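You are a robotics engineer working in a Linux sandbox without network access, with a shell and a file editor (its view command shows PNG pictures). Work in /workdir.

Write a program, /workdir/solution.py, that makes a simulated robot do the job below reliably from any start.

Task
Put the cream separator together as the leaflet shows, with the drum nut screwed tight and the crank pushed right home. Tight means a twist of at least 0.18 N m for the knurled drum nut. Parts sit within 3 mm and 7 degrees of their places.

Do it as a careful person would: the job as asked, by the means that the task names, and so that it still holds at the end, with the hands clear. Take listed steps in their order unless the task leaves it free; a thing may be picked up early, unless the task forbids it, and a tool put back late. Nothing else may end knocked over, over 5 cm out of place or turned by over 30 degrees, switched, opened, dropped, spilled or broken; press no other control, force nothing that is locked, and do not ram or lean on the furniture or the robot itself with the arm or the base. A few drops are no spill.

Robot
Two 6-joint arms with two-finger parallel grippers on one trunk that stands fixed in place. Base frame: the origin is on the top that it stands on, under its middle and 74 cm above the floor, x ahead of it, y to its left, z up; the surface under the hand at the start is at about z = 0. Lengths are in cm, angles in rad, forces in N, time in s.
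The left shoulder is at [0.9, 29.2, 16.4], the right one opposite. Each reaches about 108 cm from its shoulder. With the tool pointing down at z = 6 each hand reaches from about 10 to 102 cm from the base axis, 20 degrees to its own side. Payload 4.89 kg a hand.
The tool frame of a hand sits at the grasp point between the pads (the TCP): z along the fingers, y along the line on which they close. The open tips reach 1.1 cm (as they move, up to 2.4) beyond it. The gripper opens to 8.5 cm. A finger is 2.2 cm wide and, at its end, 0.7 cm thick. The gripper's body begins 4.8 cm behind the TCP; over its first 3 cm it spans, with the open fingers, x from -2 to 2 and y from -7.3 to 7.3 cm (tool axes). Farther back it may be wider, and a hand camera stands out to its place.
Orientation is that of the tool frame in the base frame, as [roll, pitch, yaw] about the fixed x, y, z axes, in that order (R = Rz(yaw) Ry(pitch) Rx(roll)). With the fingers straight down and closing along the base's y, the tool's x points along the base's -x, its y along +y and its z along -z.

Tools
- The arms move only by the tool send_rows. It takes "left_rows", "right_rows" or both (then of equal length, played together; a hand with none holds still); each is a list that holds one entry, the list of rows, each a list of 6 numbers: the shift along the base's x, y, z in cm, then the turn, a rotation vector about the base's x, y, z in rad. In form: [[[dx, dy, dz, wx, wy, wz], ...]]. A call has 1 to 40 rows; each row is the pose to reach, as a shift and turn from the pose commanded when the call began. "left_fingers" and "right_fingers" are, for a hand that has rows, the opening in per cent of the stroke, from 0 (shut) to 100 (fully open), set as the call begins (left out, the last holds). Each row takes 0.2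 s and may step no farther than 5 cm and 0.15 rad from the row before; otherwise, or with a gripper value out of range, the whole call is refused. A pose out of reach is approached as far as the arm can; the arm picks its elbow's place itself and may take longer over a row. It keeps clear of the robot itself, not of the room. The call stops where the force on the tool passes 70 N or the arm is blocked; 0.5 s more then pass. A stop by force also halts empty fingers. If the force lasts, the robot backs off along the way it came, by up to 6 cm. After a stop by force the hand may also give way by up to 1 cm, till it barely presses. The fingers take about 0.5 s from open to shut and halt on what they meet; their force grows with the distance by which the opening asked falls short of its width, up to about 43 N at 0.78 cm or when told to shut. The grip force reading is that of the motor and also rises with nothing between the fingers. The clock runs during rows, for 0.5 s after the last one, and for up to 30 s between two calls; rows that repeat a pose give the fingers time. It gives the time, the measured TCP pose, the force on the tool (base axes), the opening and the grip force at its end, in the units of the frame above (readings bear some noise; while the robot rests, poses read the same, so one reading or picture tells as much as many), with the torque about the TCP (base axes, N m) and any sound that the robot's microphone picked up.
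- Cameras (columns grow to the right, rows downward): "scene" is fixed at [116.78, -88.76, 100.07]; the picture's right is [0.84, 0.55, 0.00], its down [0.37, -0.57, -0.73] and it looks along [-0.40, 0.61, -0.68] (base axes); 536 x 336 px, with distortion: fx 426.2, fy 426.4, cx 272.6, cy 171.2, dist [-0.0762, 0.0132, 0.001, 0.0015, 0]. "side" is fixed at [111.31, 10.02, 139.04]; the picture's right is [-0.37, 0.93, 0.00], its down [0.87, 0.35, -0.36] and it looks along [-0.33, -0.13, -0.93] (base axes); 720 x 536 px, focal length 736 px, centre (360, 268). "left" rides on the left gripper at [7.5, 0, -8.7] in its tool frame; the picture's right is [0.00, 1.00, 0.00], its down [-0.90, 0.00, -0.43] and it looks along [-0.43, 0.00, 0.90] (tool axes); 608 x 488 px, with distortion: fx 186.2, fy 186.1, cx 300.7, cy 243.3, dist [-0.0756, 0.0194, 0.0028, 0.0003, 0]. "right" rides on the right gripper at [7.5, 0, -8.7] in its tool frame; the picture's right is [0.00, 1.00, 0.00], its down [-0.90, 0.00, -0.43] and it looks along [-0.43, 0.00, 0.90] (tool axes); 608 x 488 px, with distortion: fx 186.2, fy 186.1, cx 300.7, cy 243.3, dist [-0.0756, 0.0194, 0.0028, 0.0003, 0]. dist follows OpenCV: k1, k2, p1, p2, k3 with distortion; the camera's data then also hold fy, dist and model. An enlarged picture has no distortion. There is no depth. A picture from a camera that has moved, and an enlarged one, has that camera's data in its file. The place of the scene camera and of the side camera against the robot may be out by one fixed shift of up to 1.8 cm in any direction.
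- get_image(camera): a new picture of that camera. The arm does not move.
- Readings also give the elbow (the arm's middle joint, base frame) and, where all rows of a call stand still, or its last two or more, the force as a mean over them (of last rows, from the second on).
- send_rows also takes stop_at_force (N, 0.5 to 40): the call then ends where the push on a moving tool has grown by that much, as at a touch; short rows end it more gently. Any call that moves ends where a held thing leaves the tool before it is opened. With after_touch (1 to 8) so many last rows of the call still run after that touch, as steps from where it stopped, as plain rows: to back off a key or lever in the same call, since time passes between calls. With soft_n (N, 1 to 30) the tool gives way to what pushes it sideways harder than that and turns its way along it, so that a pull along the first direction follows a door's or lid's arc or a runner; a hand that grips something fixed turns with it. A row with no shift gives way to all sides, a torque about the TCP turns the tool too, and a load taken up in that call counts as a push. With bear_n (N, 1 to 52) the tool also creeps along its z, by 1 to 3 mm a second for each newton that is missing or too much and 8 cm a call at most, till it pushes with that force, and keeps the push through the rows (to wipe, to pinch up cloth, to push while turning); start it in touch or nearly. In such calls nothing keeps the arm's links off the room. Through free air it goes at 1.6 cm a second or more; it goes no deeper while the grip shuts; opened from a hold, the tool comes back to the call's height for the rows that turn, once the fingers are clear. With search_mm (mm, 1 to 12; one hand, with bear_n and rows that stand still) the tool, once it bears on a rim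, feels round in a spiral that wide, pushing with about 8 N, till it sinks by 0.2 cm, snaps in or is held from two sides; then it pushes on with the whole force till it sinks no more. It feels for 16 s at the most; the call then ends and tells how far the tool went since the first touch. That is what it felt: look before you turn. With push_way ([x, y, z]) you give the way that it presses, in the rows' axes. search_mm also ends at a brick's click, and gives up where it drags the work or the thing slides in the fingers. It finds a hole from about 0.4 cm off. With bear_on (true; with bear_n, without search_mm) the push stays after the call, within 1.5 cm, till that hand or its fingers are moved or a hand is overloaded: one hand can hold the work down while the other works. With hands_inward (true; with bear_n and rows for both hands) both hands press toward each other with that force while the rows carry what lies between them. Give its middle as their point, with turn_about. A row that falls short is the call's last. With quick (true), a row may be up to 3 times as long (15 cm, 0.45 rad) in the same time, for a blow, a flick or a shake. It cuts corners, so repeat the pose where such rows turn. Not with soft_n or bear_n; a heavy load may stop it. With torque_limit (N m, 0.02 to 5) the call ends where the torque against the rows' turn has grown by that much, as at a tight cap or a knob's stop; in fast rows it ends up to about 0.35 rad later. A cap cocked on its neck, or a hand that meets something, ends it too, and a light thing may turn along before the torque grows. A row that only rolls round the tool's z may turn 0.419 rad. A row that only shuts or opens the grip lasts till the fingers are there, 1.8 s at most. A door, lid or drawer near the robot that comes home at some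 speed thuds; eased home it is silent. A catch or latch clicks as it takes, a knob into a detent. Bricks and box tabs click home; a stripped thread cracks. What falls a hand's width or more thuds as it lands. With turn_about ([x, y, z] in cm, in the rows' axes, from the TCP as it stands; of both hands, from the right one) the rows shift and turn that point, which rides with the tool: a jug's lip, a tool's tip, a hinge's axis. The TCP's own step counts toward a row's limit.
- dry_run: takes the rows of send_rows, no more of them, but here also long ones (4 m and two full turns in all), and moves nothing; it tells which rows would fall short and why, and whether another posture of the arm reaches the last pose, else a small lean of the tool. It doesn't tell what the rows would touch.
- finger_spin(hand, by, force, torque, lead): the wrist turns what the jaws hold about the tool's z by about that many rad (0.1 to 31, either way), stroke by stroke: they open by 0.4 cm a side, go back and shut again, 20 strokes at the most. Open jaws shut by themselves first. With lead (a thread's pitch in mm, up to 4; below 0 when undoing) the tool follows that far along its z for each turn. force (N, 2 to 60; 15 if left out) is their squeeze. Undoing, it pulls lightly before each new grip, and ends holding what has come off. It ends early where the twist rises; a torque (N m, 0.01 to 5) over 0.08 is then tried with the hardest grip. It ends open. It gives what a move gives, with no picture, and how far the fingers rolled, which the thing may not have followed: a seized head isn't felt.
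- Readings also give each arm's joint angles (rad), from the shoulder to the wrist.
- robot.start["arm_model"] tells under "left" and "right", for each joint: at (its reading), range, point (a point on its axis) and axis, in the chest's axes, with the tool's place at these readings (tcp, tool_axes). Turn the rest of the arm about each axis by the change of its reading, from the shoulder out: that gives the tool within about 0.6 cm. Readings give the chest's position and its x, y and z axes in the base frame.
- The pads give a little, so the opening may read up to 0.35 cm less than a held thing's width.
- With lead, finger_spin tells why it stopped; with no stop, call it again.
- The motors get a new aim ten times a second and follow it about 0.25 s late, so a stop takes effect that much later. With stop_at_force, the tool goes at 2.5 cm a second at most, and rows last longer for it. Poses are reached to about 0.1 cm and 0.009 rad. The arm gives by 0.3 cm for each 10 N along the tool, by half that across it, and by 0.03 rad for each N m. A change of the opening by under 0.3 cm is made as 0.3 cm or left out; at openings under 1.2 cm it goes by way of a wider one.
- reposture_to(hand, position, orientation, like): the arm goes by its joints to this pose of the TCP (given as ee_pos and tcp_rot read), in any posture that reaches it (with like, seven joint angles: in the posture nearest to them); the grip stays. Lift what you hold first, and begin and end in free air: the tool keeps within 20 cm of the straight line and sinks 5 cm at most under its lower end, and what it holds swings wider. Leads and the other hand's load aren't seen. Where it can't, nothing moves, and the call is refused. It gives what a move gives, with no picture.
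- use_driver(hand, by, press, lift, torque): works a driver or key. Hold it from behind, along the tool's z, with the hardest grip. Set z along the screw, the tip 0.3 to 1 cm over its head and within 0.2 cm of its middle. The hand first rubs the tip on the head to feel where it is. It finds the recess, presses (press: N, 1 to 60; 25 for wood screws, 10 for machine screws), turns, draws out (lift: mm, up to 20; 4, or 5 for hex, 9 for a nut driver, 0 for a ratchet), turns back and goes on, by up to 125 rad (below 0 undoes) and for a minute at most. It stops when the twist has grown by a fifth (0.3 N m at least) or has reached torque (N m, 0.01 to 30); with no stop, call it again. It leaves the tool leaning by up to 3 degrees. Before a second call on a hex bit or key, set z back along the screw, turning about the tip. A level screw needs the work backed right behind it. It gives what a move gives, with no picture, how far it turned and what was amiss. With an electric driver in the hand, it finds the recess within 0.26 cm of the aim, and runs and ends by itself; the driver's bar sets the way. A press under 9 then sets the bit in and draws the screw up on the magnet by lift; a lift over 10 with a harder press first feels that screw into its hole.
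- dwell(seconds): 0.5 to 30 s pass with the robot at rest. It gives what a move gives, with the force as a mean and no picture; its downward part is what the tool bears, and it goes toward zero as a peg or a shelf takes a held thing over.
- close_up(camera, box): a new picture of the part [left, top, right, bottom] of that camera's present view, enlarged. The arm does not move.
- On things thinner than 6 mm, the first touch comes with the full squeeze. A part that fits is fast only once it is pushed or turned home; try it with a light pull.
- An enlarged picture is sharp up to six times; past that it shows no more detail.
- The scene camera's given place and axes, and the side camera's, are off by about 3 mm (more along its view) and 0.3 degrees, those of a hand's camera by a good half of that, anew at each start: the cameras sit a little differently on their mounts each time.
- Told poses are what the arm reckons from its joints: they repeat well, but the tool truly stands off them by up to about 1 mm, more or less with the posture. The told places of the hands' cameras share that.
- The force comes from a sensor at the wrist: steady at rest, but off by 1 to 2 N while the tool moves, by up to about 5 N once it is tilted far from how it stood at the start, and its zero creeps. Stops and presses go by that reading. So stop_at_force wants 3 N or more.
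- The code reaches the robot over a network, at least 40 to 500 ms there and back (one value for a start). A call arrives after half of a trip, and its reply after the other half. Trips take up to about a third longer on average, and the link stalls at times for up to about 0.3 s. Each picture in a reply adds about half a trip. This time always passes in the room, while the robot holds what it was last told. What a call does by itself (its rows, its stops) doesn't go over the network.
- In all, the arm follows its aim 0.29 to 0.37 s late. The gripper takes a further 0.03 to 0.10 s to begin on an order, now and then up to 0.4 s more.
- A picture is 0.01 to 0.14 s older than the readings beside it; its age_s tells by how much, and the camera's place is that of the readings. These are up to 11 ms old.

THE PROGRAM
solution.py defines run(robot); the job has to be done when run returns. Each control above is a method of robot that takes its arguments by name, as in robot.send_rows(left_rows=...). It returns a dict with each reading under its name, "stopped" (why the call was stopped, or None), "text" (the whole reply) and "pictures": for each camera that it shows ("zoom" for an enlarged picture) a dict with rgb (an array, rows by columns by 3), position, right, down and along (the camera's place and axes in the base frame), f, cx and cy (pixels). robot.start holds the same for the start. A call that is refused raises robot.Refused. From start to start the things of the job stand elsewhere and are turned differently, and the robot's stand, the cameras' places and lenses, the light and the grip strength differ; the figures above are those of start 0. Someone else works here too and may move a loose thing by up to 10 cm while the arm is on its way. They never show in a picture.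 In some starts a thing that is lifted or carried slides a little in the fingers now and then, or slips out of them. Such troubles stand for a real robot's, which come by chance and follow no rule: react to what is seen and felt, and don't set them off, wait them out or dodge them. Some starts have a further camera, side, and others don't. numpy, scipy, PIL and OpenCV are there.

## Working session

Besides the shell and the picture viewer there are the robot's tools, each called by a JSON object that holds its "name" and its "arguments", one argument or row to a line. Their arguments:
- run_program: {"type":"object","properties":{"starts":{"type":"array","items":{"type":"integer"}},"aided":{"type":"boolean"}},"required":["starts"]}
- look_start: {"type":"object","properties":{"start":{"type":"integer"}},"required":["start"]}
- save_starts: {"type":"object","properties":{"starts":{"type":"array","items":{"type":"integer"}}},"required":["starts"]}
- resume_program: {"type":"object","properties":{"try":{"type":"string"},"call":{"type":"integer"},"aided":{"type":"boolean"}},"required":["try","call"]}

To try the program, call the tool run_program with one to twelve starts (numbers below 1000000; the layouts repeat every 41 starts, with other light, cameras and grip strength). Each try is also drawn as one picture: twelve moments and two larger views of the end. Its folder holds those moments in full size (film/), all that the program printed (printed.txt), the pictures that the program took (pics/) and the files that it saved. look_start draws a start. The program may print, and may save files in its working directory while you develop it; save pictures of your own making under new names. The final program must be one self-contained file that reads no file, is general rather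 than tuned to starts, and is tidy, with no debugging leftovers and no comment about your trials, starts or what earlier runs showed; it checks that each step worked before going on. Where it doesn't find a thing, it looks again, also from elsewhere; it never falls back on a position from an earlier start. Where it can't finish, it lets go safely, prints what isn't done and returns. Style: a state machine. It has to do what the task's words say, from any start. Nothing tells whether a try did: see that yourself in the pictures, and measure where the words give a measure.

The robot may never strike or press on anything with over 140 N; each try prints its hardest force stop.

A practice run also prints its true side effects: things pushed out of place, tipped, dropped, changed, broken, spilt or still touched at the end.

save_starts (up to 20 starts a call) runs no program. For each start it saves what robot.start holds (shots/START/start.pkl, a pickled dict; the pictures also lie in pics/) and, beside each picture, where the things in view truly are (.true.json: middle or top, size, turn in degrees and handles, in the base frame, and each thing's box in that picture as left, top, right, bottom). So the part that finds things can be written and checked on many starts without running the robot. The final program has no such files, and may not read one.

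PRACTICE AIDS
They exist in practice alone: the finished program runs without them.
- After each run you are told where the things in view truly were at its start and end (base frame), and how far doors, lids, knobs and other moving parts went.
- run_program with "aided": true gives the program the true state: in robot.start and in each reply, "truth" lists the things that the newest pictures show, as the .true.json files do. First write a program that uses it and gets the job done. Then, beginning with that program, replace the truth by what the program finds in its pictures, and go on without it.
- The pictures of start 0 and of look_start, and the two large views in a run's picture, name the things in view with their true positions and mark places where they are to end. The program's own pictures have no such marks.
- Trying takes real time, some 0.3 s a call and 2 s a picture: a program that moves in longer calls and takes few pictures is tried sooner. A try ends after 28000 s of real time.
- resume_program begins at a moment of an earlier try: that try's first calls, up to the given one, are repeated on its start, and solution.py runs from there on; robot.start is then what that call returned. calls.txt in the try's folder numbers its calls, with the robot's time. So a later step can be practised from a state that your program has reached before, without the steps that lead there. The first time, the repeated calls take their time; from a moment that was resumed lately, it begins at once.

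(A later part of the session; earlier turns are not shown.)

```bash
cd /workdir/dev; cat a_geom.py b_parts.py b_table.py
```

```text
"""Puts the cream separator together as its leaflet shows.

Lengths are in cm, angles in rad, forces in N, all in the robot's base frame.
"""
import copy
import enum
import functools
import heapq
import itertools

import cv2
import numpy as np
from scipy.spatial import ConvexHull, cKDTree
from scipy.spatial.transform import Rotation

# ---------------------------------------------------------------- geometry

X, Y, Z = np.eye(3)
DOWN = np.diag([-1.0, 1.0, -1.0])  # the tool's axes with the fingers straight down


def unit(v):
    v = np.asarray(v, float)
    return v / np.maximum(np.linalg.norm(v, axis=-1, keepdims=True), 1e-12)


def wrap(angle, period=2 * np.pi):
    return (angle + period / 2) % period - period / 2


def heading(v):
    return float(np.arctan2(v[1], v[0]))


def level(angle):
    """The level unit vector with this heading."""
    return np.array([np.cos(angle), np.sin(angle), 0.0])


def turn(rotvec):
    return cv2.Rodrigues(np.asarray(rotvec, float).reshape(3, 1))[0]


def rotvec_of(R):
    return Rotation.from_matrix(R).as_rotvec()


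def swing(a, b):
    """The smallest turn that takes direction a to direction b."""
    a, b = unit(a), unit(b)
    axis = np.cross(a, b)
    if np.linalg.norm(axis) < 1e-9:
        axis = np.cross(a, X if abs(a[0]) < 0.9 else Y)
    return turn(unit(axis) * np.arctan2(np.linalg.norm(np.cross(a, b)), a @ b))


class Pose:
    """A rigid placement: position p and axes R."""

    def __init__(self, p=(0, 0, 0), R=np.eye(3)):
        self.p, self.R = np.array(p, float), np.array(R, float)

    def __matmul__(self, other):
        return Pose(self.p + self.R @ other.p, self.R @ other.R)

    def __call__(self, points):
        return np.asarray(points, float) @ self.R.T + self.p

    def inv(self):
        return Pose(-self.R.T @ self.p, self.R.T)

    def shifted(self, d):
        return Pose(self.p + d, self.R)

    def turned(self, R, about=None):
        about = self.p if about is None else np.asarray(about, float)
        return Pose(about + R @ (self.p - about), R @ self.R)

    def toward(self, other, share):
        return Pose(self.p + share * (other.p - self.p), turn(share * rotvec_of(other.R @ self.R.T)) @ self.R)

    @property
    def axis(self):
        return self.R[:, 2]

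    @property
    def yaw(self):
        return heading(self.R[:, 0])

    @property
    def tilt(self):
        return float(np.arccos(np.clip(self.R[2, 2], -1, 1)))


def upright(p, yaw=0.0):
    return Pose(p, turn(Z * yaw))


# ------------------------------------------------------------------ shapes

class Lathe:
    """A turned body. Its outline (r, z) runs with the material on its left."""

    def __init__(self, outline, place=None, plain=()):
        self.outline = o = np.array(outline, float)
        self.place = place or Pose()
        self.a, self.b = o[:-1], o[1:]
        d = unit(self.b - self.a)
        self.normal = np.c_[d[:, 1], -d[:, 0]]
        closed = np.allclose(o[0], o[-1])
        self.rims = []
        for i in range(len(o) - closed):
            before = self.normal[i - 1] if i or closed else self.normal[0]
            after = self.normal[min(i, len(d) - 1)]
            if o[i, 0] > 0 and i not in plain:
                self.rims.append((*o[i], *unit(before + after)))

    def edges(self, eye, step):
        """Points, directions and outward normals of the rims and of the contours seen from eye."""
        found = []
        for r, z, nr, nz in self.rims:
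            n = int(np.clip(2 * np.pi * r / step, 16, 72))
            t = (np.arange(n) + 0.5) * 2 * np.pi / n
            c, s, one = np.cos(t), np.sin(t), np.ones(n)
            found.append(np.c_[r * c, r * s, z * one, -s, c, 0 * one, nr * c, nr * s, nz * one])
        far, side = np.hypot(eye[0], eye[1]), heading(eye)
        for a, b, (nr, nz) in zip(self.a, self.b, self.normal):
            length = np.linalg.norm(b - a)
            cosine = (nr * a[0] + nz * (a[1] - eye[2])) / (nr * far) if nr > 0.05 and far > 1e-6 else 2
            if abs(cosine) < 1 and length > step * 0.6:
                n = int(np.clip(length / step, 1, 24))
                r, z = (a + (b - a) * ((np.arange(n) + 0.5) / n)[:, None]).T
                dr, dz = (b - a) / length
                for t in side + np.arccos(cosine) * np.array([-1, 1]):
                    c, s = np.cos(t), np.sin(t)
                    found.append(np.c_[r * c, r * s, z, np.tile([dr * c, dr * s, dz, nr * c, nr * s, nz], (n, 1))])
        return np.vstack(found) if found else np.zeros((0, 9))

    def hides(self, points, eye):
        """Whether this body lies between each point and the eye."""
        p, d = points[:, :, None], (eye - points)[:, :, None]
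        (r0, z0), (r1, z1) = self.a.T, self.b.T
        flat = np.abs(z1 - z0) < 1e-6
        with np.errstate(all="ignore"):
            t = (z0 - p[:, 2]) / d[:, 2]
            r = np.hypot(p[:, 0] + t * d[:, 0], p[:, 1] + t * d[:, 1])
            hit = flat & (t > 0) & (t < 1) & ((r - r0) * (r - r1) <= 0)
            k = (r1 - r0) / np.where(flat, 1, z1 - z0)
            m, n = r0 + k * (p[:, 2] - z0), k * d[:, 2]
            A = d[:, 0] ** 2 + d[:, 1] ** 2 - n * n
            B = p[:, 0] * d[:, 0] + p[:, 1] * d[:, 1] - m * n
            root = np.sqrt(B * B - A * (p[:, 0] ** 2 + p[:, 1] ** 2 - m * m))
            for t in ((-B - root) / A, (-B + root) / A):
                z = p[:, 2] + t * d[:, 2]
                hit |= ~flat & (t > 0) & (t < 1) & ((z - z0) * (z - z1) <= 0)
        return hit.any(axis=1)

    def distance(self, points):
        """From each point to the body's surface."""
        q = np.c_[np.hypot(points[:, 0], points[:, 1]), points[:, 2]][:, None]
        d = self.b - self.a
        share = np.clip(((q - self.a) * d).sum(2) / (d * d).sum(1), 0, 1)
        return np.linalg.norm(q - self.a - share[:, :, None] * d, axis=2).min(axis=1)

    def skin(self, step):
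        """Points spread over the surface."""
        found = []
        for a, b in zip(self.a, self.b):
            for r, z in np.linspace(a, b, int(np.linalg.norm(b - a) / step) + 2)[:-1]:
                t = np.linspace(0, 2 * np.pi, max(int(2 * np.pi * r / step), 6), endpoint=False)
                found.append(np.c_[r * np.cos(t), r * np.sin(t), np.full(len(t), z)])
        return np.vstack(found)


class Block:
    """A box between two corners. trim shortens the edges where the real corners are rounded."""

    def __init__(self, low, high, place=None, trim=0.0):
        self.low, self.high = np.minimum(low, high).astype(float), np.maximum(low, high).astype(float)
        self.place, self.trim = place or Pose(), trim

    def edges(self, eye, step):
        found = [np.zeros((0, 9))]
        for k in range(3):
            i, j = (k + 1) % 3, (k + 2) % 3
            length = self.high[k] - self.low[k] - 2 * self.trim
            if length <= 0:
                continue
            n = int(np.clip(length / step, 2, 30))
            for si, sj in ((-1, -1), (-1, 1), (1, -1), (1, 1)):
                e = np.zeros((n, 9))
                e[:, k] = self.low[k] + self.trim + length * (np.arange(n) + 0.5) / n
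                e[:, i] = self.high[i] if si > 0 else self.low[i]
                e[:, j] = self.high[j] if sj > 0 else self.low[j]
                e[:, [3 + k, 6 + i, 6 + j]] = 1, si * 0.7, sj * 0.7
                found.append(e)
        return np.vstack(found)

    def hides(self, points, eye):
        with np.errstate(all="ignore"):
            t0, t1 = (self.low - points) / (eye - points), (self.high - points) / (eye - points)
        near, far = np.minimum(t0, t1).max(axis=1), np.maximum(t0, t1).min(axis=1)
        return (near < far) & (far > 0) & (near < 1)

    def distance(self, points):
        return np.linalg.norm(np.maximum(np.maximum(self.low - points, points - self.high), 0), axis=1)

    def skin(self, step):
        axes = [np.linspace(a, b, int((b - a) / step) + 2) for a, b in zip(self.low, self.high)]
        points = np.stack(np.meshgrid(*axes), -1).reshape(-1, 3)
        return points[((points == self.low) | (points == self.high)).any(axis=1)]


class Balls:
    """Spheres that may hide other things."""

    def __init__(self, middles, radii):
        self.middles, self.radii = middles, radii

    def hides(self, pose, points, eye):
        sight, gap = unit(eye - points)[:, None], pose(self.middles) - points[:, None]
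        return ((np.linalg.norm(np.cross(gap, sight), axis=2) < self.radii) & ((gap * sight).sum(axis=2) > 0)).any(axis=1)


class Shape:
    """A rigid thing made of lathes and blocks."""

    def __init__(self, *pieces):
        self.pieces = pieces
        self.points = np.vstack([piece.place(piece.skin(0.5)) for piece in pieces])
        self.hull = self.points[ConvexHull(self.points).vertices]
        self.middle = (self.points.min(axis=0) + self.points.max(axis=0)) / 2
        self.radius = float(np.linalg.norm(self.points - self.middle, axis=1).max())

    def joined(self, other, pose):
        """This shape with another fixed to it at pose."""
        pieces = [copy.copy(piece) for piece in other.pieces]
        for piece in pieces:
            piece.place = pose @ piece.place
        return Shape(*self.pieces, *pieces)

    def hides(self, pose, points, eye):
        hidden = np.zeros(len(points), bool)
        sight, gap = unit(eye - points), pose(self.middle) - points
        near = np.linalg.norm(np.cross(gap, sight), axis=1) < self.radius + 0.1
        for piece in self.pieces if near.any() else ():
            back = (pose @ piece.place).inv()
            hidden[near] |= piece.hides(back(points[near]), back(eye))
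        return hidden

    def distance(self, pose, points):
        return np.min([piece.distance((pose @ piece.place).inv()(points)) for piece in self.pieces], axis=0)

    def edges(self, pose, eye, step, others=()):
        """Points and directions (in the thing's frame) of the edges that an eye sees."""
        points, ways, lifted = [], [], []
        for piece in self.pieces:
            e = piece.edges((pose @ piece.place).inv()(eye), step)
            points.append(piece.place(e[:, :3]))
            ways.append(e[:, 3:6] @ piece.place.R.T)
            lifted.append(pose(piece.place(e[:, :3] + 0.012 * e[:, 6:])))
        points, ways, lifted = np.vstack(points), np.vstack(ways), np.vstack(lifted)
        seen = ~self.hides(pose, lifted, eye)
        for shape, where in others:
            seen[seen] = ~shape.hides(where, lifted[seen], eye)
        return points[seen], ways[seen]


# ------------------------------------------------------------------- parts
# A part's origin is the middle of its underside, z its axis.

ALONG_X = turn(Y * np.pi / 2)


def rod(a, b, radius):
    a, b = np.array(a, float), np.array(b, float)
    length = np.linalg.norm(b - a)
    return Lathe([(0, 0), (radius, 0), (radius, length), (0, length)], Pose(a, swing(Z, b - a)), plain=(1, 2))


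def link(a, b, width, thickness):
    """A flat bar between two points (y, z) of the gripper."""
    a, b = np.r_[0, a], np.r_[0, b]
    return Block((-width / 2, -thickness / 2, -0.5), (width / 2, thickness / 2, np.linalg.norm(b - a) + 0.5),
                 Pose(a, turn(-X * np.arctan2(b[1] - a[1], b[2] - a[2]))))


def tip_reach(opening):
    """How far the finger tips stand beyond the TCP."""
    return -3.3 + float(np.sqrt(5.72 ** 2 - (opening / 2 - 0.6) ** 2))


@functools.lru_cache(maxsize=None)
def gripper_shape(opening):
    half, tip, shut = opening / 2, tip_reach(opening), 1 - opening / 8.5
    pieces = [Block((-2, -3.7, -8), (2, 3.7, -6)), Block((-2, -2.2, -6), (2, 2.2, -4.8)),
              Block((-4.5, -2, -12.5), (-2, 2, -8.3)), Block((3, -1.6, -12.5), (9.8, 1.6, -9.2)),
              Lathe([(0, -19), (4, -19), (4, -13), (3.8, -7.5), (0, -7.5)])]
    for s in (-1, 1):
        pieces += [Block((-1.1, s * half, tip - 3.75), (1.1, s * (half + 0.7), tip)),
                   Block((-0.8, s * (half + 0.7), tip - 4.4), (0.8, s * (half + 1.35), tip - 0.6)),
                   link((s * (half + 0.75), tip - 4.45), (s * (half + 2.55), tip - 5.1), 2.7, 1.1),
                   link((s * 1.32, -7.75), (s * (half + 0.75), tip - 4.45), 3.8, 1.1),
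                   link((s * (half + 2.55), tip - 5.1), (s * (6.3 - 0.75 * shut), -8.7 + 2.4 * shut), 2.2, 1.2)]
    return Shape(*pieces)


def gripper(opening):
    return gripper_shape(round(float(np.clip(opening, 0, 8.5)), 1))


SEAT_LEVEL = 5.4  # of the stand's steel plate
SHAFT_LEVEL = 7.5  # of the crank shaft
SHAFT_END = 10.9

STAND = Shape(
    Lathe([(4.6, 1.4), (4.6, 5.0), (4.65, 5.0), (4.65, SEAT_LEVEL), (3.98, SEAT_LEVEL), (3.98, 6.3), (3.82, 6.5),
           (3.68, 6.5), (3.68, SEAT_LEVEL), (0, SEAT_LEVEL)], plain=(0, 1)),
    Block((-0.5, -0.5, SEAT_LEVEL), (0.5, 0.5, 6.7)),
    Block((8.6, -0.5, SHAFT_LEVEL - 0.5), (SHAFT_END, 0.5, SHAFT_LEVEL + 0.5)),
    Lathe([(0, 5.6), (2.8, 5.9), (2.8, 8.4), (0, 8.8)], Pose((0, 0, SHAFT_LEVEL), ALONG_X)),
    Block((5.75, -1.77, 1.4), (8.45, 1.77, 5.4)),
    Block((-6.4, -6.2, 0.2), (8.8, 6.2, 1.35), trim=1.8))
DRUM = Shape(
    Lathe([(0, 1.5), (3.1, 1.5), (3.1, 1.8), (2.47, 1.8), (2.47, 2.02), (2.3, 2.2), (0.6, 2.2), (0.6, 9.62),
           (0.48, 9.8), (0, 9.8)]),
    Block((-1.27, -1.27, 0), (1.27, 1.27, 1.5)))
SEAL = Shape(Lathe([(2.54, 0), (3.05, 0), (3.05, 0.4), (2.54, 0.4), (2.54, 0)]))
DISTRIBUTOR = Shape(Lathe([(0.76, 0), (2.15, 0), (2.15, 0.08), (0.97, 1.2), (0.85, 1.2), (0.85, 4.5), (0.77, 4.6),
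                           (0.64, 4.6), (0.64, 0.12), (0.76, 0)]))
DISC = Shape(Lathe([(2.36, 0), (2.6, 0), (1.3, 1.28), (1.3, 1.42), (1.14, 1.61), (0.915, 1.61), (0.915, 1.22),
                    (1.22, 1.22), (2.36, 0)]))
BRASS_CONE = Shape(Lathe([(2.36, 0), (2.6, 0), (1.31, 1.27), (1.31, 1.42), (1.0, 1.42), (1.0, 2.2), (0.66, 2.2),
                          (0.66, 1.25), (1.22, 1.25), (2.36, 0)]))
HOOD = Shape(Lathe([(2.83, 0), (3, 0), (3, 4), (1.5, 5.5), (1.5, 6.3), (0.65, 6.3), (0.65, 6.15), (2.73, 3.9),
                    (2.73, 0.15), (2.83, 0)], plain=(7,)))
NUT = Shape(Lathe([(0.63, 0), (1.5, 0), (1.5, 1.0), (1.45, 1.1), (0.63, 1.1), (0.63, 0)], plain=(2,)))
STEEL_SPOUT = Shape(
    Lathe([(4.11, 0), (4.3, 0), (4.3, 5), (3.95, 5), (3.95, 5.6), (3.79, 5.8), (3.65, 5.8), (3.65, 5), (4.01, 4.7),
           (4.01, 0.15), (4.11, 0)], plain=(8,)),
    rod((4.2, 0, 3.5), (9.15, 0, 2.95), 0.65), rod((9.15, 0, 2.95), (10, 0, 2), 0.65))
CREAM_SPOUT = Shape(
    Lathe([(4.11, 0), (4.3, 0), (4.3, 3.55), (2.42, 4.85), (2.42, 5.92), (2.18, 5.92), (2.06, 5.77), (2.06, 4.85),
           (4.01, 3.45), (4.01, 0.15), (4.11, 0)], plain=(8,)),
    rod((4.2, 0, 2.6), (9.15, 0, 2.05), 0.68), rod((9.15, 0, 2.05), (10.1, 0, 1), 0.68))
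CHAMBER = Shape(Lathe([(0, 0), (1.85, 0), (2.03, 0.3), (2.03, 0.7), (2.9, 0.7), (2.9, 3.18), (2.78, 3.3), (2.6, 3.3),
                       (2.6, 1), (0, 1)], plain=(2,)))
FLOAT = Shape(Lathe([(0, 0), (2.05, 0), (2.2, 0.15), (2.2, 0.82), (2.05, 1.02), (0.6, 1.02), (0.6, 1.9), (0.5, 2),
                     (0, 2)]))
TANK = Shape(Lathe([(0, 0.8), (3.05, 0.8), (3.11, 0), (3.35, 0), (3.35, 0.8), (6.28, 2.73), (6.7, 6.2), (6.83, 6.4),
                    (6.67, 6.6), (6.5, 6.35), (6.08, 2.78), (3.08, 1), (0.9, 1), (0.9, 2.6), (0.62, 2.6), (0.62, 1),
                    (0, 1)], plain=(6, 8)))
STOPPER = Shape(Lathe([(0, 0), (0.33, 0), (0.5, 0.3), (0.5, 6.3)]), Block((-1.7, -0.57, 6.3), (1.7, 0.57, 7.5), trim=0.15))
# The crank's origin is the mouth of its socket; x runs out along the shaft, z from the handle to the hub.
CRANK = Shape(Block((0, -1, -1), (2.4, 1, 1)), Block((1.5, -0.55, -5.85), (2.4, 0.55, -1), trim=0.15),
              Lathe([(0, 0), (0.7, 0), (1, 0.45), (1, 3.75), (0.7, 4.2), (0, 4.2)], Pose((2.4, 0, -5), ALONG_X), plain=(2, 3)))
PEG = [(0.95, 0.8), (0.95, 2.9), (0.72, 2.9), (0.72, 3.3), (0, 3.3)]
PEDESTAL = Shape(Lathe([(2.64, 0.8), (2.64, 1.7), (2.08, 1.7), (2.08, 2.1), (0, 2.1)]))  # the seal's, at the tray's origin
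HOLDER = np.array([8.4, 8.4, 0.8])  # the foot of the stopper's holder
TRAY = Shape(
    Block((-4.25, -12.65, 0), (29.45, 21.05, 0.8)), Block((-0.42, -8.82, 0.8), (0.42, -7.98, 1.7)),
    Block(HOLDER - [1.12, 1.12, 0], HOLDER + [1.12, 1.12, 1.6]),
    *[Lathe(PEG, Pose((x, y, 0))) for x in (16.8, 25.2) for y in (-8.4, 0, 8.4, 16.8)])
MAT = Shape(Block((-16.85, -12.45, 0), (16.85, 12.45, 0.8)))
TUB = Shape(Block((-13.4, -8.1, 0), (13.4, 8.1, 8), trim=2))
LEAFLET = Shape(Block((-0.3, -21, 0.2), (0, 21, 30.2), Pose(R=turn(-Y * np.pi / 6))))


class Grip:
    """A way to hold a part: the point between the pads, and the part's width there.

    The fingers close along the x of frame (the part's own, if left out). They and the point are turned about its z
    by one of spins, and lean about the closing line to either side by one of leans. bites tell where on the pads the point may lie: how far
    from their middle line and from their ends. gap is the room left on each side when they are open, ask the
    opening that is asked to hold the part. The hand comes and goes along its fingers, unless the grip is plumb.
    """

    def __init__(self, point, width, bites, leans=(0,), spins=range(0, 180, 15), gap=0.5, ask=0.0, cost=0.0,
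                 frame=Pose(), plumb=False):
        self.point, self.width, self.frame, self.plumb = np.array(point, float), width, frame, plumb
        self.bites = sorted({(side * aside, deep) for aside, deep in bites for side in (-1, 1)})
        self.leans, self.spins = np.radians(np.union1d(leans, np.negative(leans))), np.radians(spins)
        self.open, self.ask, self.cost = min(width + 2 * gap, 8.5), ask, cost

    def way_out(self, tool):
        return Z if self.plumb else -tool.axis

    def holds(self):
        """Each pose of the tool in the part's frame, with what it costs."""
        found = []
        for spin, lean, flip, (aside, deep) in itertools.product(self.spins, self.leans, (1, -1), self.bites):
            R = turn(Z * spin) @ turn(X * lean) @ np.c_[flip * Y, flip * X, -Z]
            tool = Pose(turn(Z * spin) @ self.point - R @ [aside, 0, tip_reach(self.width) - deep], R)
            found.append((self.cost + abs(lean) + 0.4 * abs(aside), self.frame @ tool))
        return found


class Part:
    """A kind of thing: its shape and colour, how it is wont to rest, and its grips.

    tilts are its turns about its own x as it is found, rests the turns in which to put it down, best first. period
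    is the turn about its axis that leaves it looking the same (0 for a turned part). A thing with a round core is
    found by that core first.
    """

    def __init__(self, name, shape, colour="plain", grips=(), count=1, tilts=(0,), rests=(np.eye(3),), period=0.0,
                 cored=False):
        self.name, self.shape, self.colour, self.grips, self.count = name, shape, colour, grips, count
        self.tilts, self.rests, self.period = np.radians(tilts), rests, period
        self.core = Shape(shape.pieces[0]) if cored else None


FULL = 2 * np.pi
SLANTS = (15, 30, 45, 55, 65, 80, 95, 110)
LYING = turn(X * np.pi / 2)
ON_SOCKET = turn(-Y * np.arctan2(4.85, 1.5))  # the crank stands on its socket's mouth and its arm's end
CORNERS = [(0, 0.8), (0.55, 0.55), (0.8, 0.3)]

stand = Part("stand", STAND, "any", period=FULL, cored=True)
tray = Part("tray", TRAY, period=FULL)
mat = Part("mat", MAT, period=np.pi)
leaflet = Part("leaflet", LEAFLET, period=FULL)
tub = Part("tub", TUB, period=np.pi)
pedestal = Part("pedestal", PEDESTAL)
FIXTURES = [tray, mat, leaflet, tub, pedestal]

drum = Part("drum bottom", DRUM, tilts=(0, 40, 107), grips=[
    Grip((0, 0, 8.3), 1.2, [(0, 1.5)]), Grip((0, 0, 5.5), 1.2, CORNERS[:2], SLANTS, cost=0.5)])
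WALL = dict(point=(2.82, 0, 0.06), width=0.5, bites=[(1.1, 0)], leans=(45,), gap=0.4, plumb=True)
seal = Part("seal", SEAL, "red", grips=[Grip(**WALL, spins=range(0, 360, 30))])
RAISED_WALL = [Grip(**WALL, spins=(0,)), Grip(**WALL, spins=(-15, 15), cost=0.5)]
ON_RIM = [Grip((3.42, 0, 0.5), 0, [(0, 0)], spins=(0,), gap=0), Grip((0, 3.82, 0.5), 0, [(0, 0)], spins=(-90,), gap=0)]
distributor = Part("distributor", DISTRIBUTOR, grips=[
    Grip((0, 0, 3.8), 1.7, [(0, 0.8)]), Grip((0, 0, 3.0), 1.7, CORNERS, SLANTS, cost=0.5)])
disc = Part("cone disc", DISC, count=7, grips=[
    Grip((0, 0, 1.35), 2.6, [(0, 0.4)], ask=2.2),
    Grip((0, 0, 0), 5.2, CORNERS, SLANTS + (125,), ask=4.8, cost=2)])
brass_cone = Part("brass cone", BRASS_CONE, "brass", grips=[
    Grip((0, 0, 1.85), 2.0, [(0, 0.35)]),
    Grip((0, 0, 0), 5.2, CORNERS, SLANTS + (125,), ask=4.8, cost=2)])
hood = Part("hood", HOOD, grips=[
    Grip((0, 0, 5.9), 3.0, [(0, 0.35)]), Grip((0, 0, 3.0), 6.0, [(0, 0.8)], (0,) + SLANTS, cost=1)])
nut = Part("drum nut", NUT, "brass", grips=[Grip((0, 0, 0.6), 2.9, [(0, 0.35)])])
steel_spout = Part("steel spout", STEEL_SPOUT, period=FULL, cored=True, grips=[Grip((0, 0, 5.35), 7.9, [(0, 0.25)])])
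cream_spout = Part("cream spout", CREAM_SPOUT, period=FULL, cored=True, grips=[Grip((0, 0, 5.45), 4.85, [(0, 0.5)])])
chamber = Part("float chamber", CHAMBER, grips=[Grip((0, 0, 2.4), 5.8, [(0, 0.8)], (0,) + SLANTS)])
milk_float = Part("float", FLOAT, grips=[
    Grip((0, 0, 1.55), 1.2, [(0, 0.38)], gap=0.3),
    Grip((0, 0, 0.5), 4.4, CORNERS, SLANTS + (125,), cost=2)])
tank = Part("tank", TANK, grips=[Grip((0, 0, 2.0), 1.8, [(0, 0.7)])])
stopper = Part("stopper", STOPPER, "dark", tilts=(90,), rests=[LYING], period=np.pi, grips=[
    Grip((0, 0, 6.9), 3.4, [(0, 0.45), (0.75, 0.35), (0.8, 0.25)], (0,) + SLANTS, (0,), gap=0.4),
    *[Grip((0, 0, z), 1.0, [(0, 0.35), (0.8, 0.25)], SLANTS, (0,), gap=0.4, cost=0.5) for z in (2.5, 3.5, 4.5)],
    Grip((0, 0, 6.9), 1.14, [(0, 0.5)], spins=(90,), cost=0.3)])
crank = Part("crank", CRANK, "red", tilts=(90, -90), rests=[ON_SOCKET, LYING, LYING.T], period=FULL, grips=[
    Grip((0, -1.4, 0), 2.0, [(0, 0.7)], range(10, 65, 10), (90,)),
    *[Grip((1.95, 0, z), 0.9, [(0.7, 0.4), (0.4, 0.6)], (45, 55, 65), (0,), gap=0.35, cost=1) for z in (-2.3, -2.7)],
    *[Grip((0, 0, z), 2.0, CORNERS[:2], range(30, 155, 15), (0,), frame=Pose((2.4, 0, -5), ALONG_X)) for z in (2.0, 3.0)],
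    Grip((1.2, 0, 0), 2.4, CORNERS[:2], range(45, 140, 15), (0,), cost=1)])
PARTS = [drum, seal, distributor, disc, brass_cone, hood, nut, steel_spout, cream_spout, chamber, milk_float, tank,
         stopper, crank]


class Step:
    """One step of the leaflet: where a part sits in the stand's frame, and how it gets there.

    It comes along way from a distance of travel, takes hold at a distance of mouth and is let go at a distance of
    drop. It is then pressed with press, and the wrist must be free to turn clockwise by sweep.
    """

    def __init__(self, part, place, travel, mouth, yaw=0.0, way=Z, drop=0.0, press=0.0, sweep=0.0):
        self.part, self.seat = part, upright(place, np.radians(yaw))
        self.travel, self.mouth, self.way, self.drop, self.press, self.sweep = travel, mouth, way, drop, press, sweep


SHAFT_TOP = 15.6  # of the seated drum bottom


def over_shaft(part, height, **how):
    return Step(part, Z * height, SHAFT_TOP + 0.7 - height, SHAFT_TOP - height, **how)


STEPS = [
    Step(drum, Z * 5.8, 1.8, 0.9, sweep=2.0),
    over_shaft(seal, 7.6, drop=0.4),
    over_shaft(distributor, 8.0),
    *[over_shaft(disc, 8.1 + 0.5 * k) for k in range(disc.count)],
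    over_shaft(brass_cone, 11.6),
    over_shaft(hood, 8.0, press=10),
    over_shaft(nut, 14.35, drop=0.9, sweep=4.0),
    Step(steel_spout, Z * 5.9, 10.5, 0.7, yaw=195, press=8),
    Step(cream_spout, Z * 11.0, 5.4, 0.7, yaw=280, press=8),
    Step(chamber, Z * 16.1, 1.6, 0.7, press=8),
    Step(milk_float, Z * 17.1, 3.0, 2.3),
    Step(tank, Z * 18.6, 1.8, 0.8, press=8),
    Step(stopper, Z * 19.6, 2.6, 1.6, press=5),
    Step(crank, (8.8, 0, SHAFT_LEVEL), 3.0, 2.1, way=X, drop=1.2)]
```

```bash
cd /workdir/dev; cat d_arm.py e_hand.py
```

```text
# -------------------------------------------------------------------- arms

class Arm:
    """An arm's kinematics, from the model that the robot gives."""

    JOINTS = [0, 1, 3, 4, 5, 6]

    def __init__(self, start, side):
        model = start["arm_model"][side]
        chest = Pose(start["chest position"], np.transpose(start["chest axes"]))
        self.home = np.array(model["at"])[self.JOINTS]
        self.low, self.high = np.array(model["range"])[self.JOINTS].T
        self.points = chest(np.array(model["point"])[self.JOINTS])
        self.axes = unit(np.array(model["axis"])[self.JOINTS]) @ chest.R.T
        axes = Rotation.from_matrix(np.transpose(model["tool_axes"])).as_matrix()
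        self.tool = chest @ Pose(model["tcp"], axes)

    def chain(self, joints):
        """The joints' points and axes, and the tool's pose."""
        R, shift, points, axes = np.eye(3), np.zeros(3), [], []
        for point, axis, angle in zip(self.points, self.axes, joints - self.home):
            points.append(R @ point + shift)
            axes.append(R @ axis)
            R = R @ turn(axis * angle)
            shift = points[-1] - R @ point
        return np.array(points), np.array(axes), Pose(shift, R) @ self.tool

    def solve(self, goal, seed=None):
        """Joint angles for a pose of the tool, with the elbow up, or None."""
        if seed is None:
            upright_goal = Pose(goal.p - 24 * goal.axis - 24 * Z, swing(goal.axis, -Z) @ goal.R)
            seed = self.home.copy()
            swung = heading(upright_goal.p - self.points[0]) - heading(self.tool.p - self.points[0])
            seed[0] += swung * self.axes[0, 2]
            seed[5] += (upright_goal.yaw - self.tool.yaw - swung) * self.axes[5, 2]
        joints = np.array(seed, float)
        for _ in range(25):
            points, axes, tool = self.chain(joints)
            error = np.r_[(goal.p - tool.p) / 30, cv2.Rodrigues(goal.R @ tool.R.T)[0].ravel()]
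            if np.abs(error).max() < 1e-3:
                joints[5] = wrap(joints[5])
                inside = (joints > self.low + 0.06).all() and (joints < self.high - 0.06).all()
                sound = joints[2] > 0.35 and np.sin(joints[4]) * np.sign(self.home[4]) > 0.3
                return joints if inside and sound else None
            J = np.c_[np.cross(axes, tool.p - points) / 30, axes].T
            step = np.linalg.solve(J.T @ J + 1e-4 * np.eye(6), J.T @ error)
            joints += step / max(1.0, np.abs(step).max() / 0.5)
        return None

    def links(self, joints):
        """Spheres (middles, radii) that cover the arm from its shoulder to the gripper's body."""
        (base, shoulder, elbow, wrist1, wrist2, flange), _, tool = self.chain(joints)
        side = unit(shoulder - base)
        forearm, wrist3 = elbow - 13.1 * side, flange - 10 * tool.axis
        capsules = [(base, shoulder + 2 * side, 6), (shoulder, elbow, 5), (elbow + side, forearm + 2 * side, 5.5),
                    (forearm, wrist1, 4.2), (wrist1 - 2 * side, wrist2, 4.5), (wrist2, wrist3, 4.5),
                    (wrist3 - 2 * tool.axis, flange, 4.4)]
        spheres = np.vstack([np.c_[np.linspace(a, b, n), np.full(n, radius)] for a, b, radius in capsules
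                             for n in [int(np.linalg.norm(b - a) / 2.5) + 2]])
        return spheres[:, :3], spheres[:, 3]



class Hand:
    """One arm with its gripper and camera."""

    def __init__(self, link, side):
        self.link, self.side = link, side
        start = link.robot.start
        self.arm = Arm(start, side)
        picture = start["pictures"][side]
        self.lens = float(picture["f"]), np.array([picture["cx"], picture["cy"]]), np.array(picture["rgb"].shape[1::-1])
        self.mount = self.pose.inv() @ View(picture).camera
        self.correction = Pose()  # of the camera's place on its mount
        self.held = None  # the thing in the fingers
        self.hold = Pose()  # its pose in the tool's frame

    def reading(self, name):
        return np.array(self.link.last[f"{self.side}_{name}"], float)

    @property
    def pose(self):
        return Pose(self.reading("ee_pos"), Rotation.from_euler("xyz", self.reading("tcp_rot")).as_matrix())

    @property
    def joints(self):
        return self.reading("joint angles")[Arm.JOINTS]

    @property
    def opening(self):
        return float(self.reading("gripper_width"))

    @property
    def force(self):
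        return self.reading("mean force" if f"{self.side}_mean force" in self.link.last else "contact_force")

    @property
    def camera(self):
        return self.pose @ self.mount @ self.correction

    @property
    def blinds(self):
        """What of this arm may hide things from a camera."""
        return [(gripper(self.opening), self.pose), (Balls(*self.arm.links(self.joints)), Pose())]

    @property
    def load(self):
        """The pose of the held thing."""
        return self.pose @ self.hold

    def play(self, poses, opening=None, **options):
        """Sends poses as rows. Gives why the hand stopped early, or None."""
        if opening is not None:
            options[f"{self.side}_fingers"] = float(np.clip(opening / 8.5 * 100, 0, 100))
        start = self.pose
        while poses:
            rows = []
            for pose in poses[:40]:
                w = rotvec_of(pose.R @ start.R.T)
                if rows and np.linalg.norm(w) > 2.9:
                    break
                rows.append([float(v) for v in np.r_[pose.p - start.p, w]])
            stopped = self.link.call("send_rows", **{f"{self.side}_rows": [rows]}, **options)["stopped"]
            if stopped:
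                return stopped
            poses, start = poses[len(rows):], poses[len(rows) - 1]
        return None

    def move(self, *legs, step=4.0, opening=None, **options):
        """Goes through legs, each a pose or a list of poses, easing off at the end of each."""
        poses, here = [], self.pose
        for leg in legs:
            poses += eased([here] + (leg if isinstance(leg, list) else [leg]), step)
            here = poses[-1]
        return self.play(poses + [here], opening, **options)

    def creep(self, goal, way, marks=(), force=4.0):
        """Goes to goal against the direction way till the tool meets something; slowly at the end and at marks."""
        left = float((self.pose.p - goal.p) @ way)
        poses = eased([self.pose, goal.shifted(way * left)], 0.6)
        while left > 0:
            slow = min(abs(left - mark) for mark in (0, *marks))
            left = max(left - np.clip(slow - 0.35, 0.1, 0.45), 0)
            poses.append(goal.shifted(way * left))
        return self.play(poses + [goal], stop_at_force=force)

    def bear(self, way, force, rows=5, **options):
        """Presses along way with this force."""
        return self.play([self.pose] * rows, bear_n=force, push_way=[float(v) for v in way], **options)

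    def fingers(self, opening):
        return self.play([self.pose] * 3, opening)

    def look(self, points, margin=1.0):
        """An enlarged picture that takes in these points."""
        f, centre, size = self.lens
        q = self.camera.inv()(np.atleast_2d(points))
        depth = np.maximum(q[:, 2:], 3.0)
        pixels, pad = centre + f * q[:, :2] / depth, f * margin / depth
        low, high = np.clip((pixels - pad).min(axis=0), 0, size), np.clip((pixels + pad).max(axis=0), 0, size)
        half = size / 2 * np.clip(((high - low) / size).max(), 1 / 6, 1)
        middle = np.clip((low + high) / 2, half, size - half)
        box = [int(round(v)) for v in np.r_[middle - half, middle + half]]
        view = View(self.link.call("close_up", camera=self.side, box=box)["pictures"]["zoom"], self.correction)
        view.blinds = self.blinds[:1]
        return view


class Onlooker:
    """The fixed scene camera. Its told place is off, so each picture is lined up on the machine."""

    def __init__(self, link):
        self.link, self.whole = link, View(link.robot.start["pictures"]["scene"])
        self.error = None  # by how much things seem shifted

    def look(self, point, machine, blinds, others=()):
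        """A list of one enlarged picture round a point near the machine, or of none if it can't be lined up."""
        half = self.whole.size / 12
        middle = np.clip(self.whole.project(point + (0 if self.error is None else self.error)), half, self.whole.size - half)
        box = [int(round(v)) for v in np.r_[middle - half, middle + half]]
        view = View(self.link.call("close_up", camera="scene", box=box)["pictures"]["zoom"])
        told, steps = view.camera, np.arange(-2.8, 2.9, 0.4)

        def line_up(error, free, blurs):
            view.camera, view.blinds = told.shifted(-error), blinds
            fit = fit_shape(machine.shape, machine.pose, [view], np.r_[free, 0, 0, 0], others, blurs, told.R)
            return fit.support * (fit.count > 60), error + fit.pose.p - machine.pose.p

        errors = [self.error]
        if self.error is None:
            errors = [told.R @ (a, b, 0) for a in steps for b in steps]
            errors = sorted(errors, key=lambda error: -line_up(error, (0, 0, 0), (0.15,))[0])[:6]
        support, error = max((line_up(error, (0.2, 0.2, 0.3), (0.15, 0.08, 0.04)) for error in errors), key=lambda fit: fit[0])
        if support < 0.25:
            return []
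        view.camera, self.error = told.shifted(-error), error
        return [view]


def pointing_down(position, yaw=0.0):
    return Pose(position, turn(Z * yaw) @ DOWN)


def eased(path, step, turn_step=0.13):
    """Poses for rows along a path, with short rows at both ends."""
    lengths = [max(np.linalg.norm(b.p - a.p) / step, np.linalg.norm(rotvec_of(b.R @ a.R.T)) / turn_step, 1e-6)
               for a, b in zip(path, path[1:])]
    marks = np.r_[0, np.cumsum(lengths)]
    for count in range(1, 400):
        speeds = np.minimum(np.minimum(np.arange(count) + 1, count - np.arange(count)) * 0.34, 1)
        if speeds.sum() >= marks[-1]:
            break
    poses = []
    for mark in np.cumsum(speeds) / speeds.sum() * marks[-1]:
        i = min(np.searchsorted(marks, mark), len(lengths)) - 1
        poses.append(path[i].toward(path[i + 1], (mark - marks[i]) / lengths[i]))
    return poses


class Link:
    """The connection to the robot; keeps the newest readings."""

    def __init__(self, robot):
        self.robot, self.last = robot, robot.start

    def call(self, control, **arguments):
        reply = getattr(self.robot, control)(**arguments)
        self.last = reply if "left_ee_pos" in reply else {**self.last, **reply}
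        return reply
```

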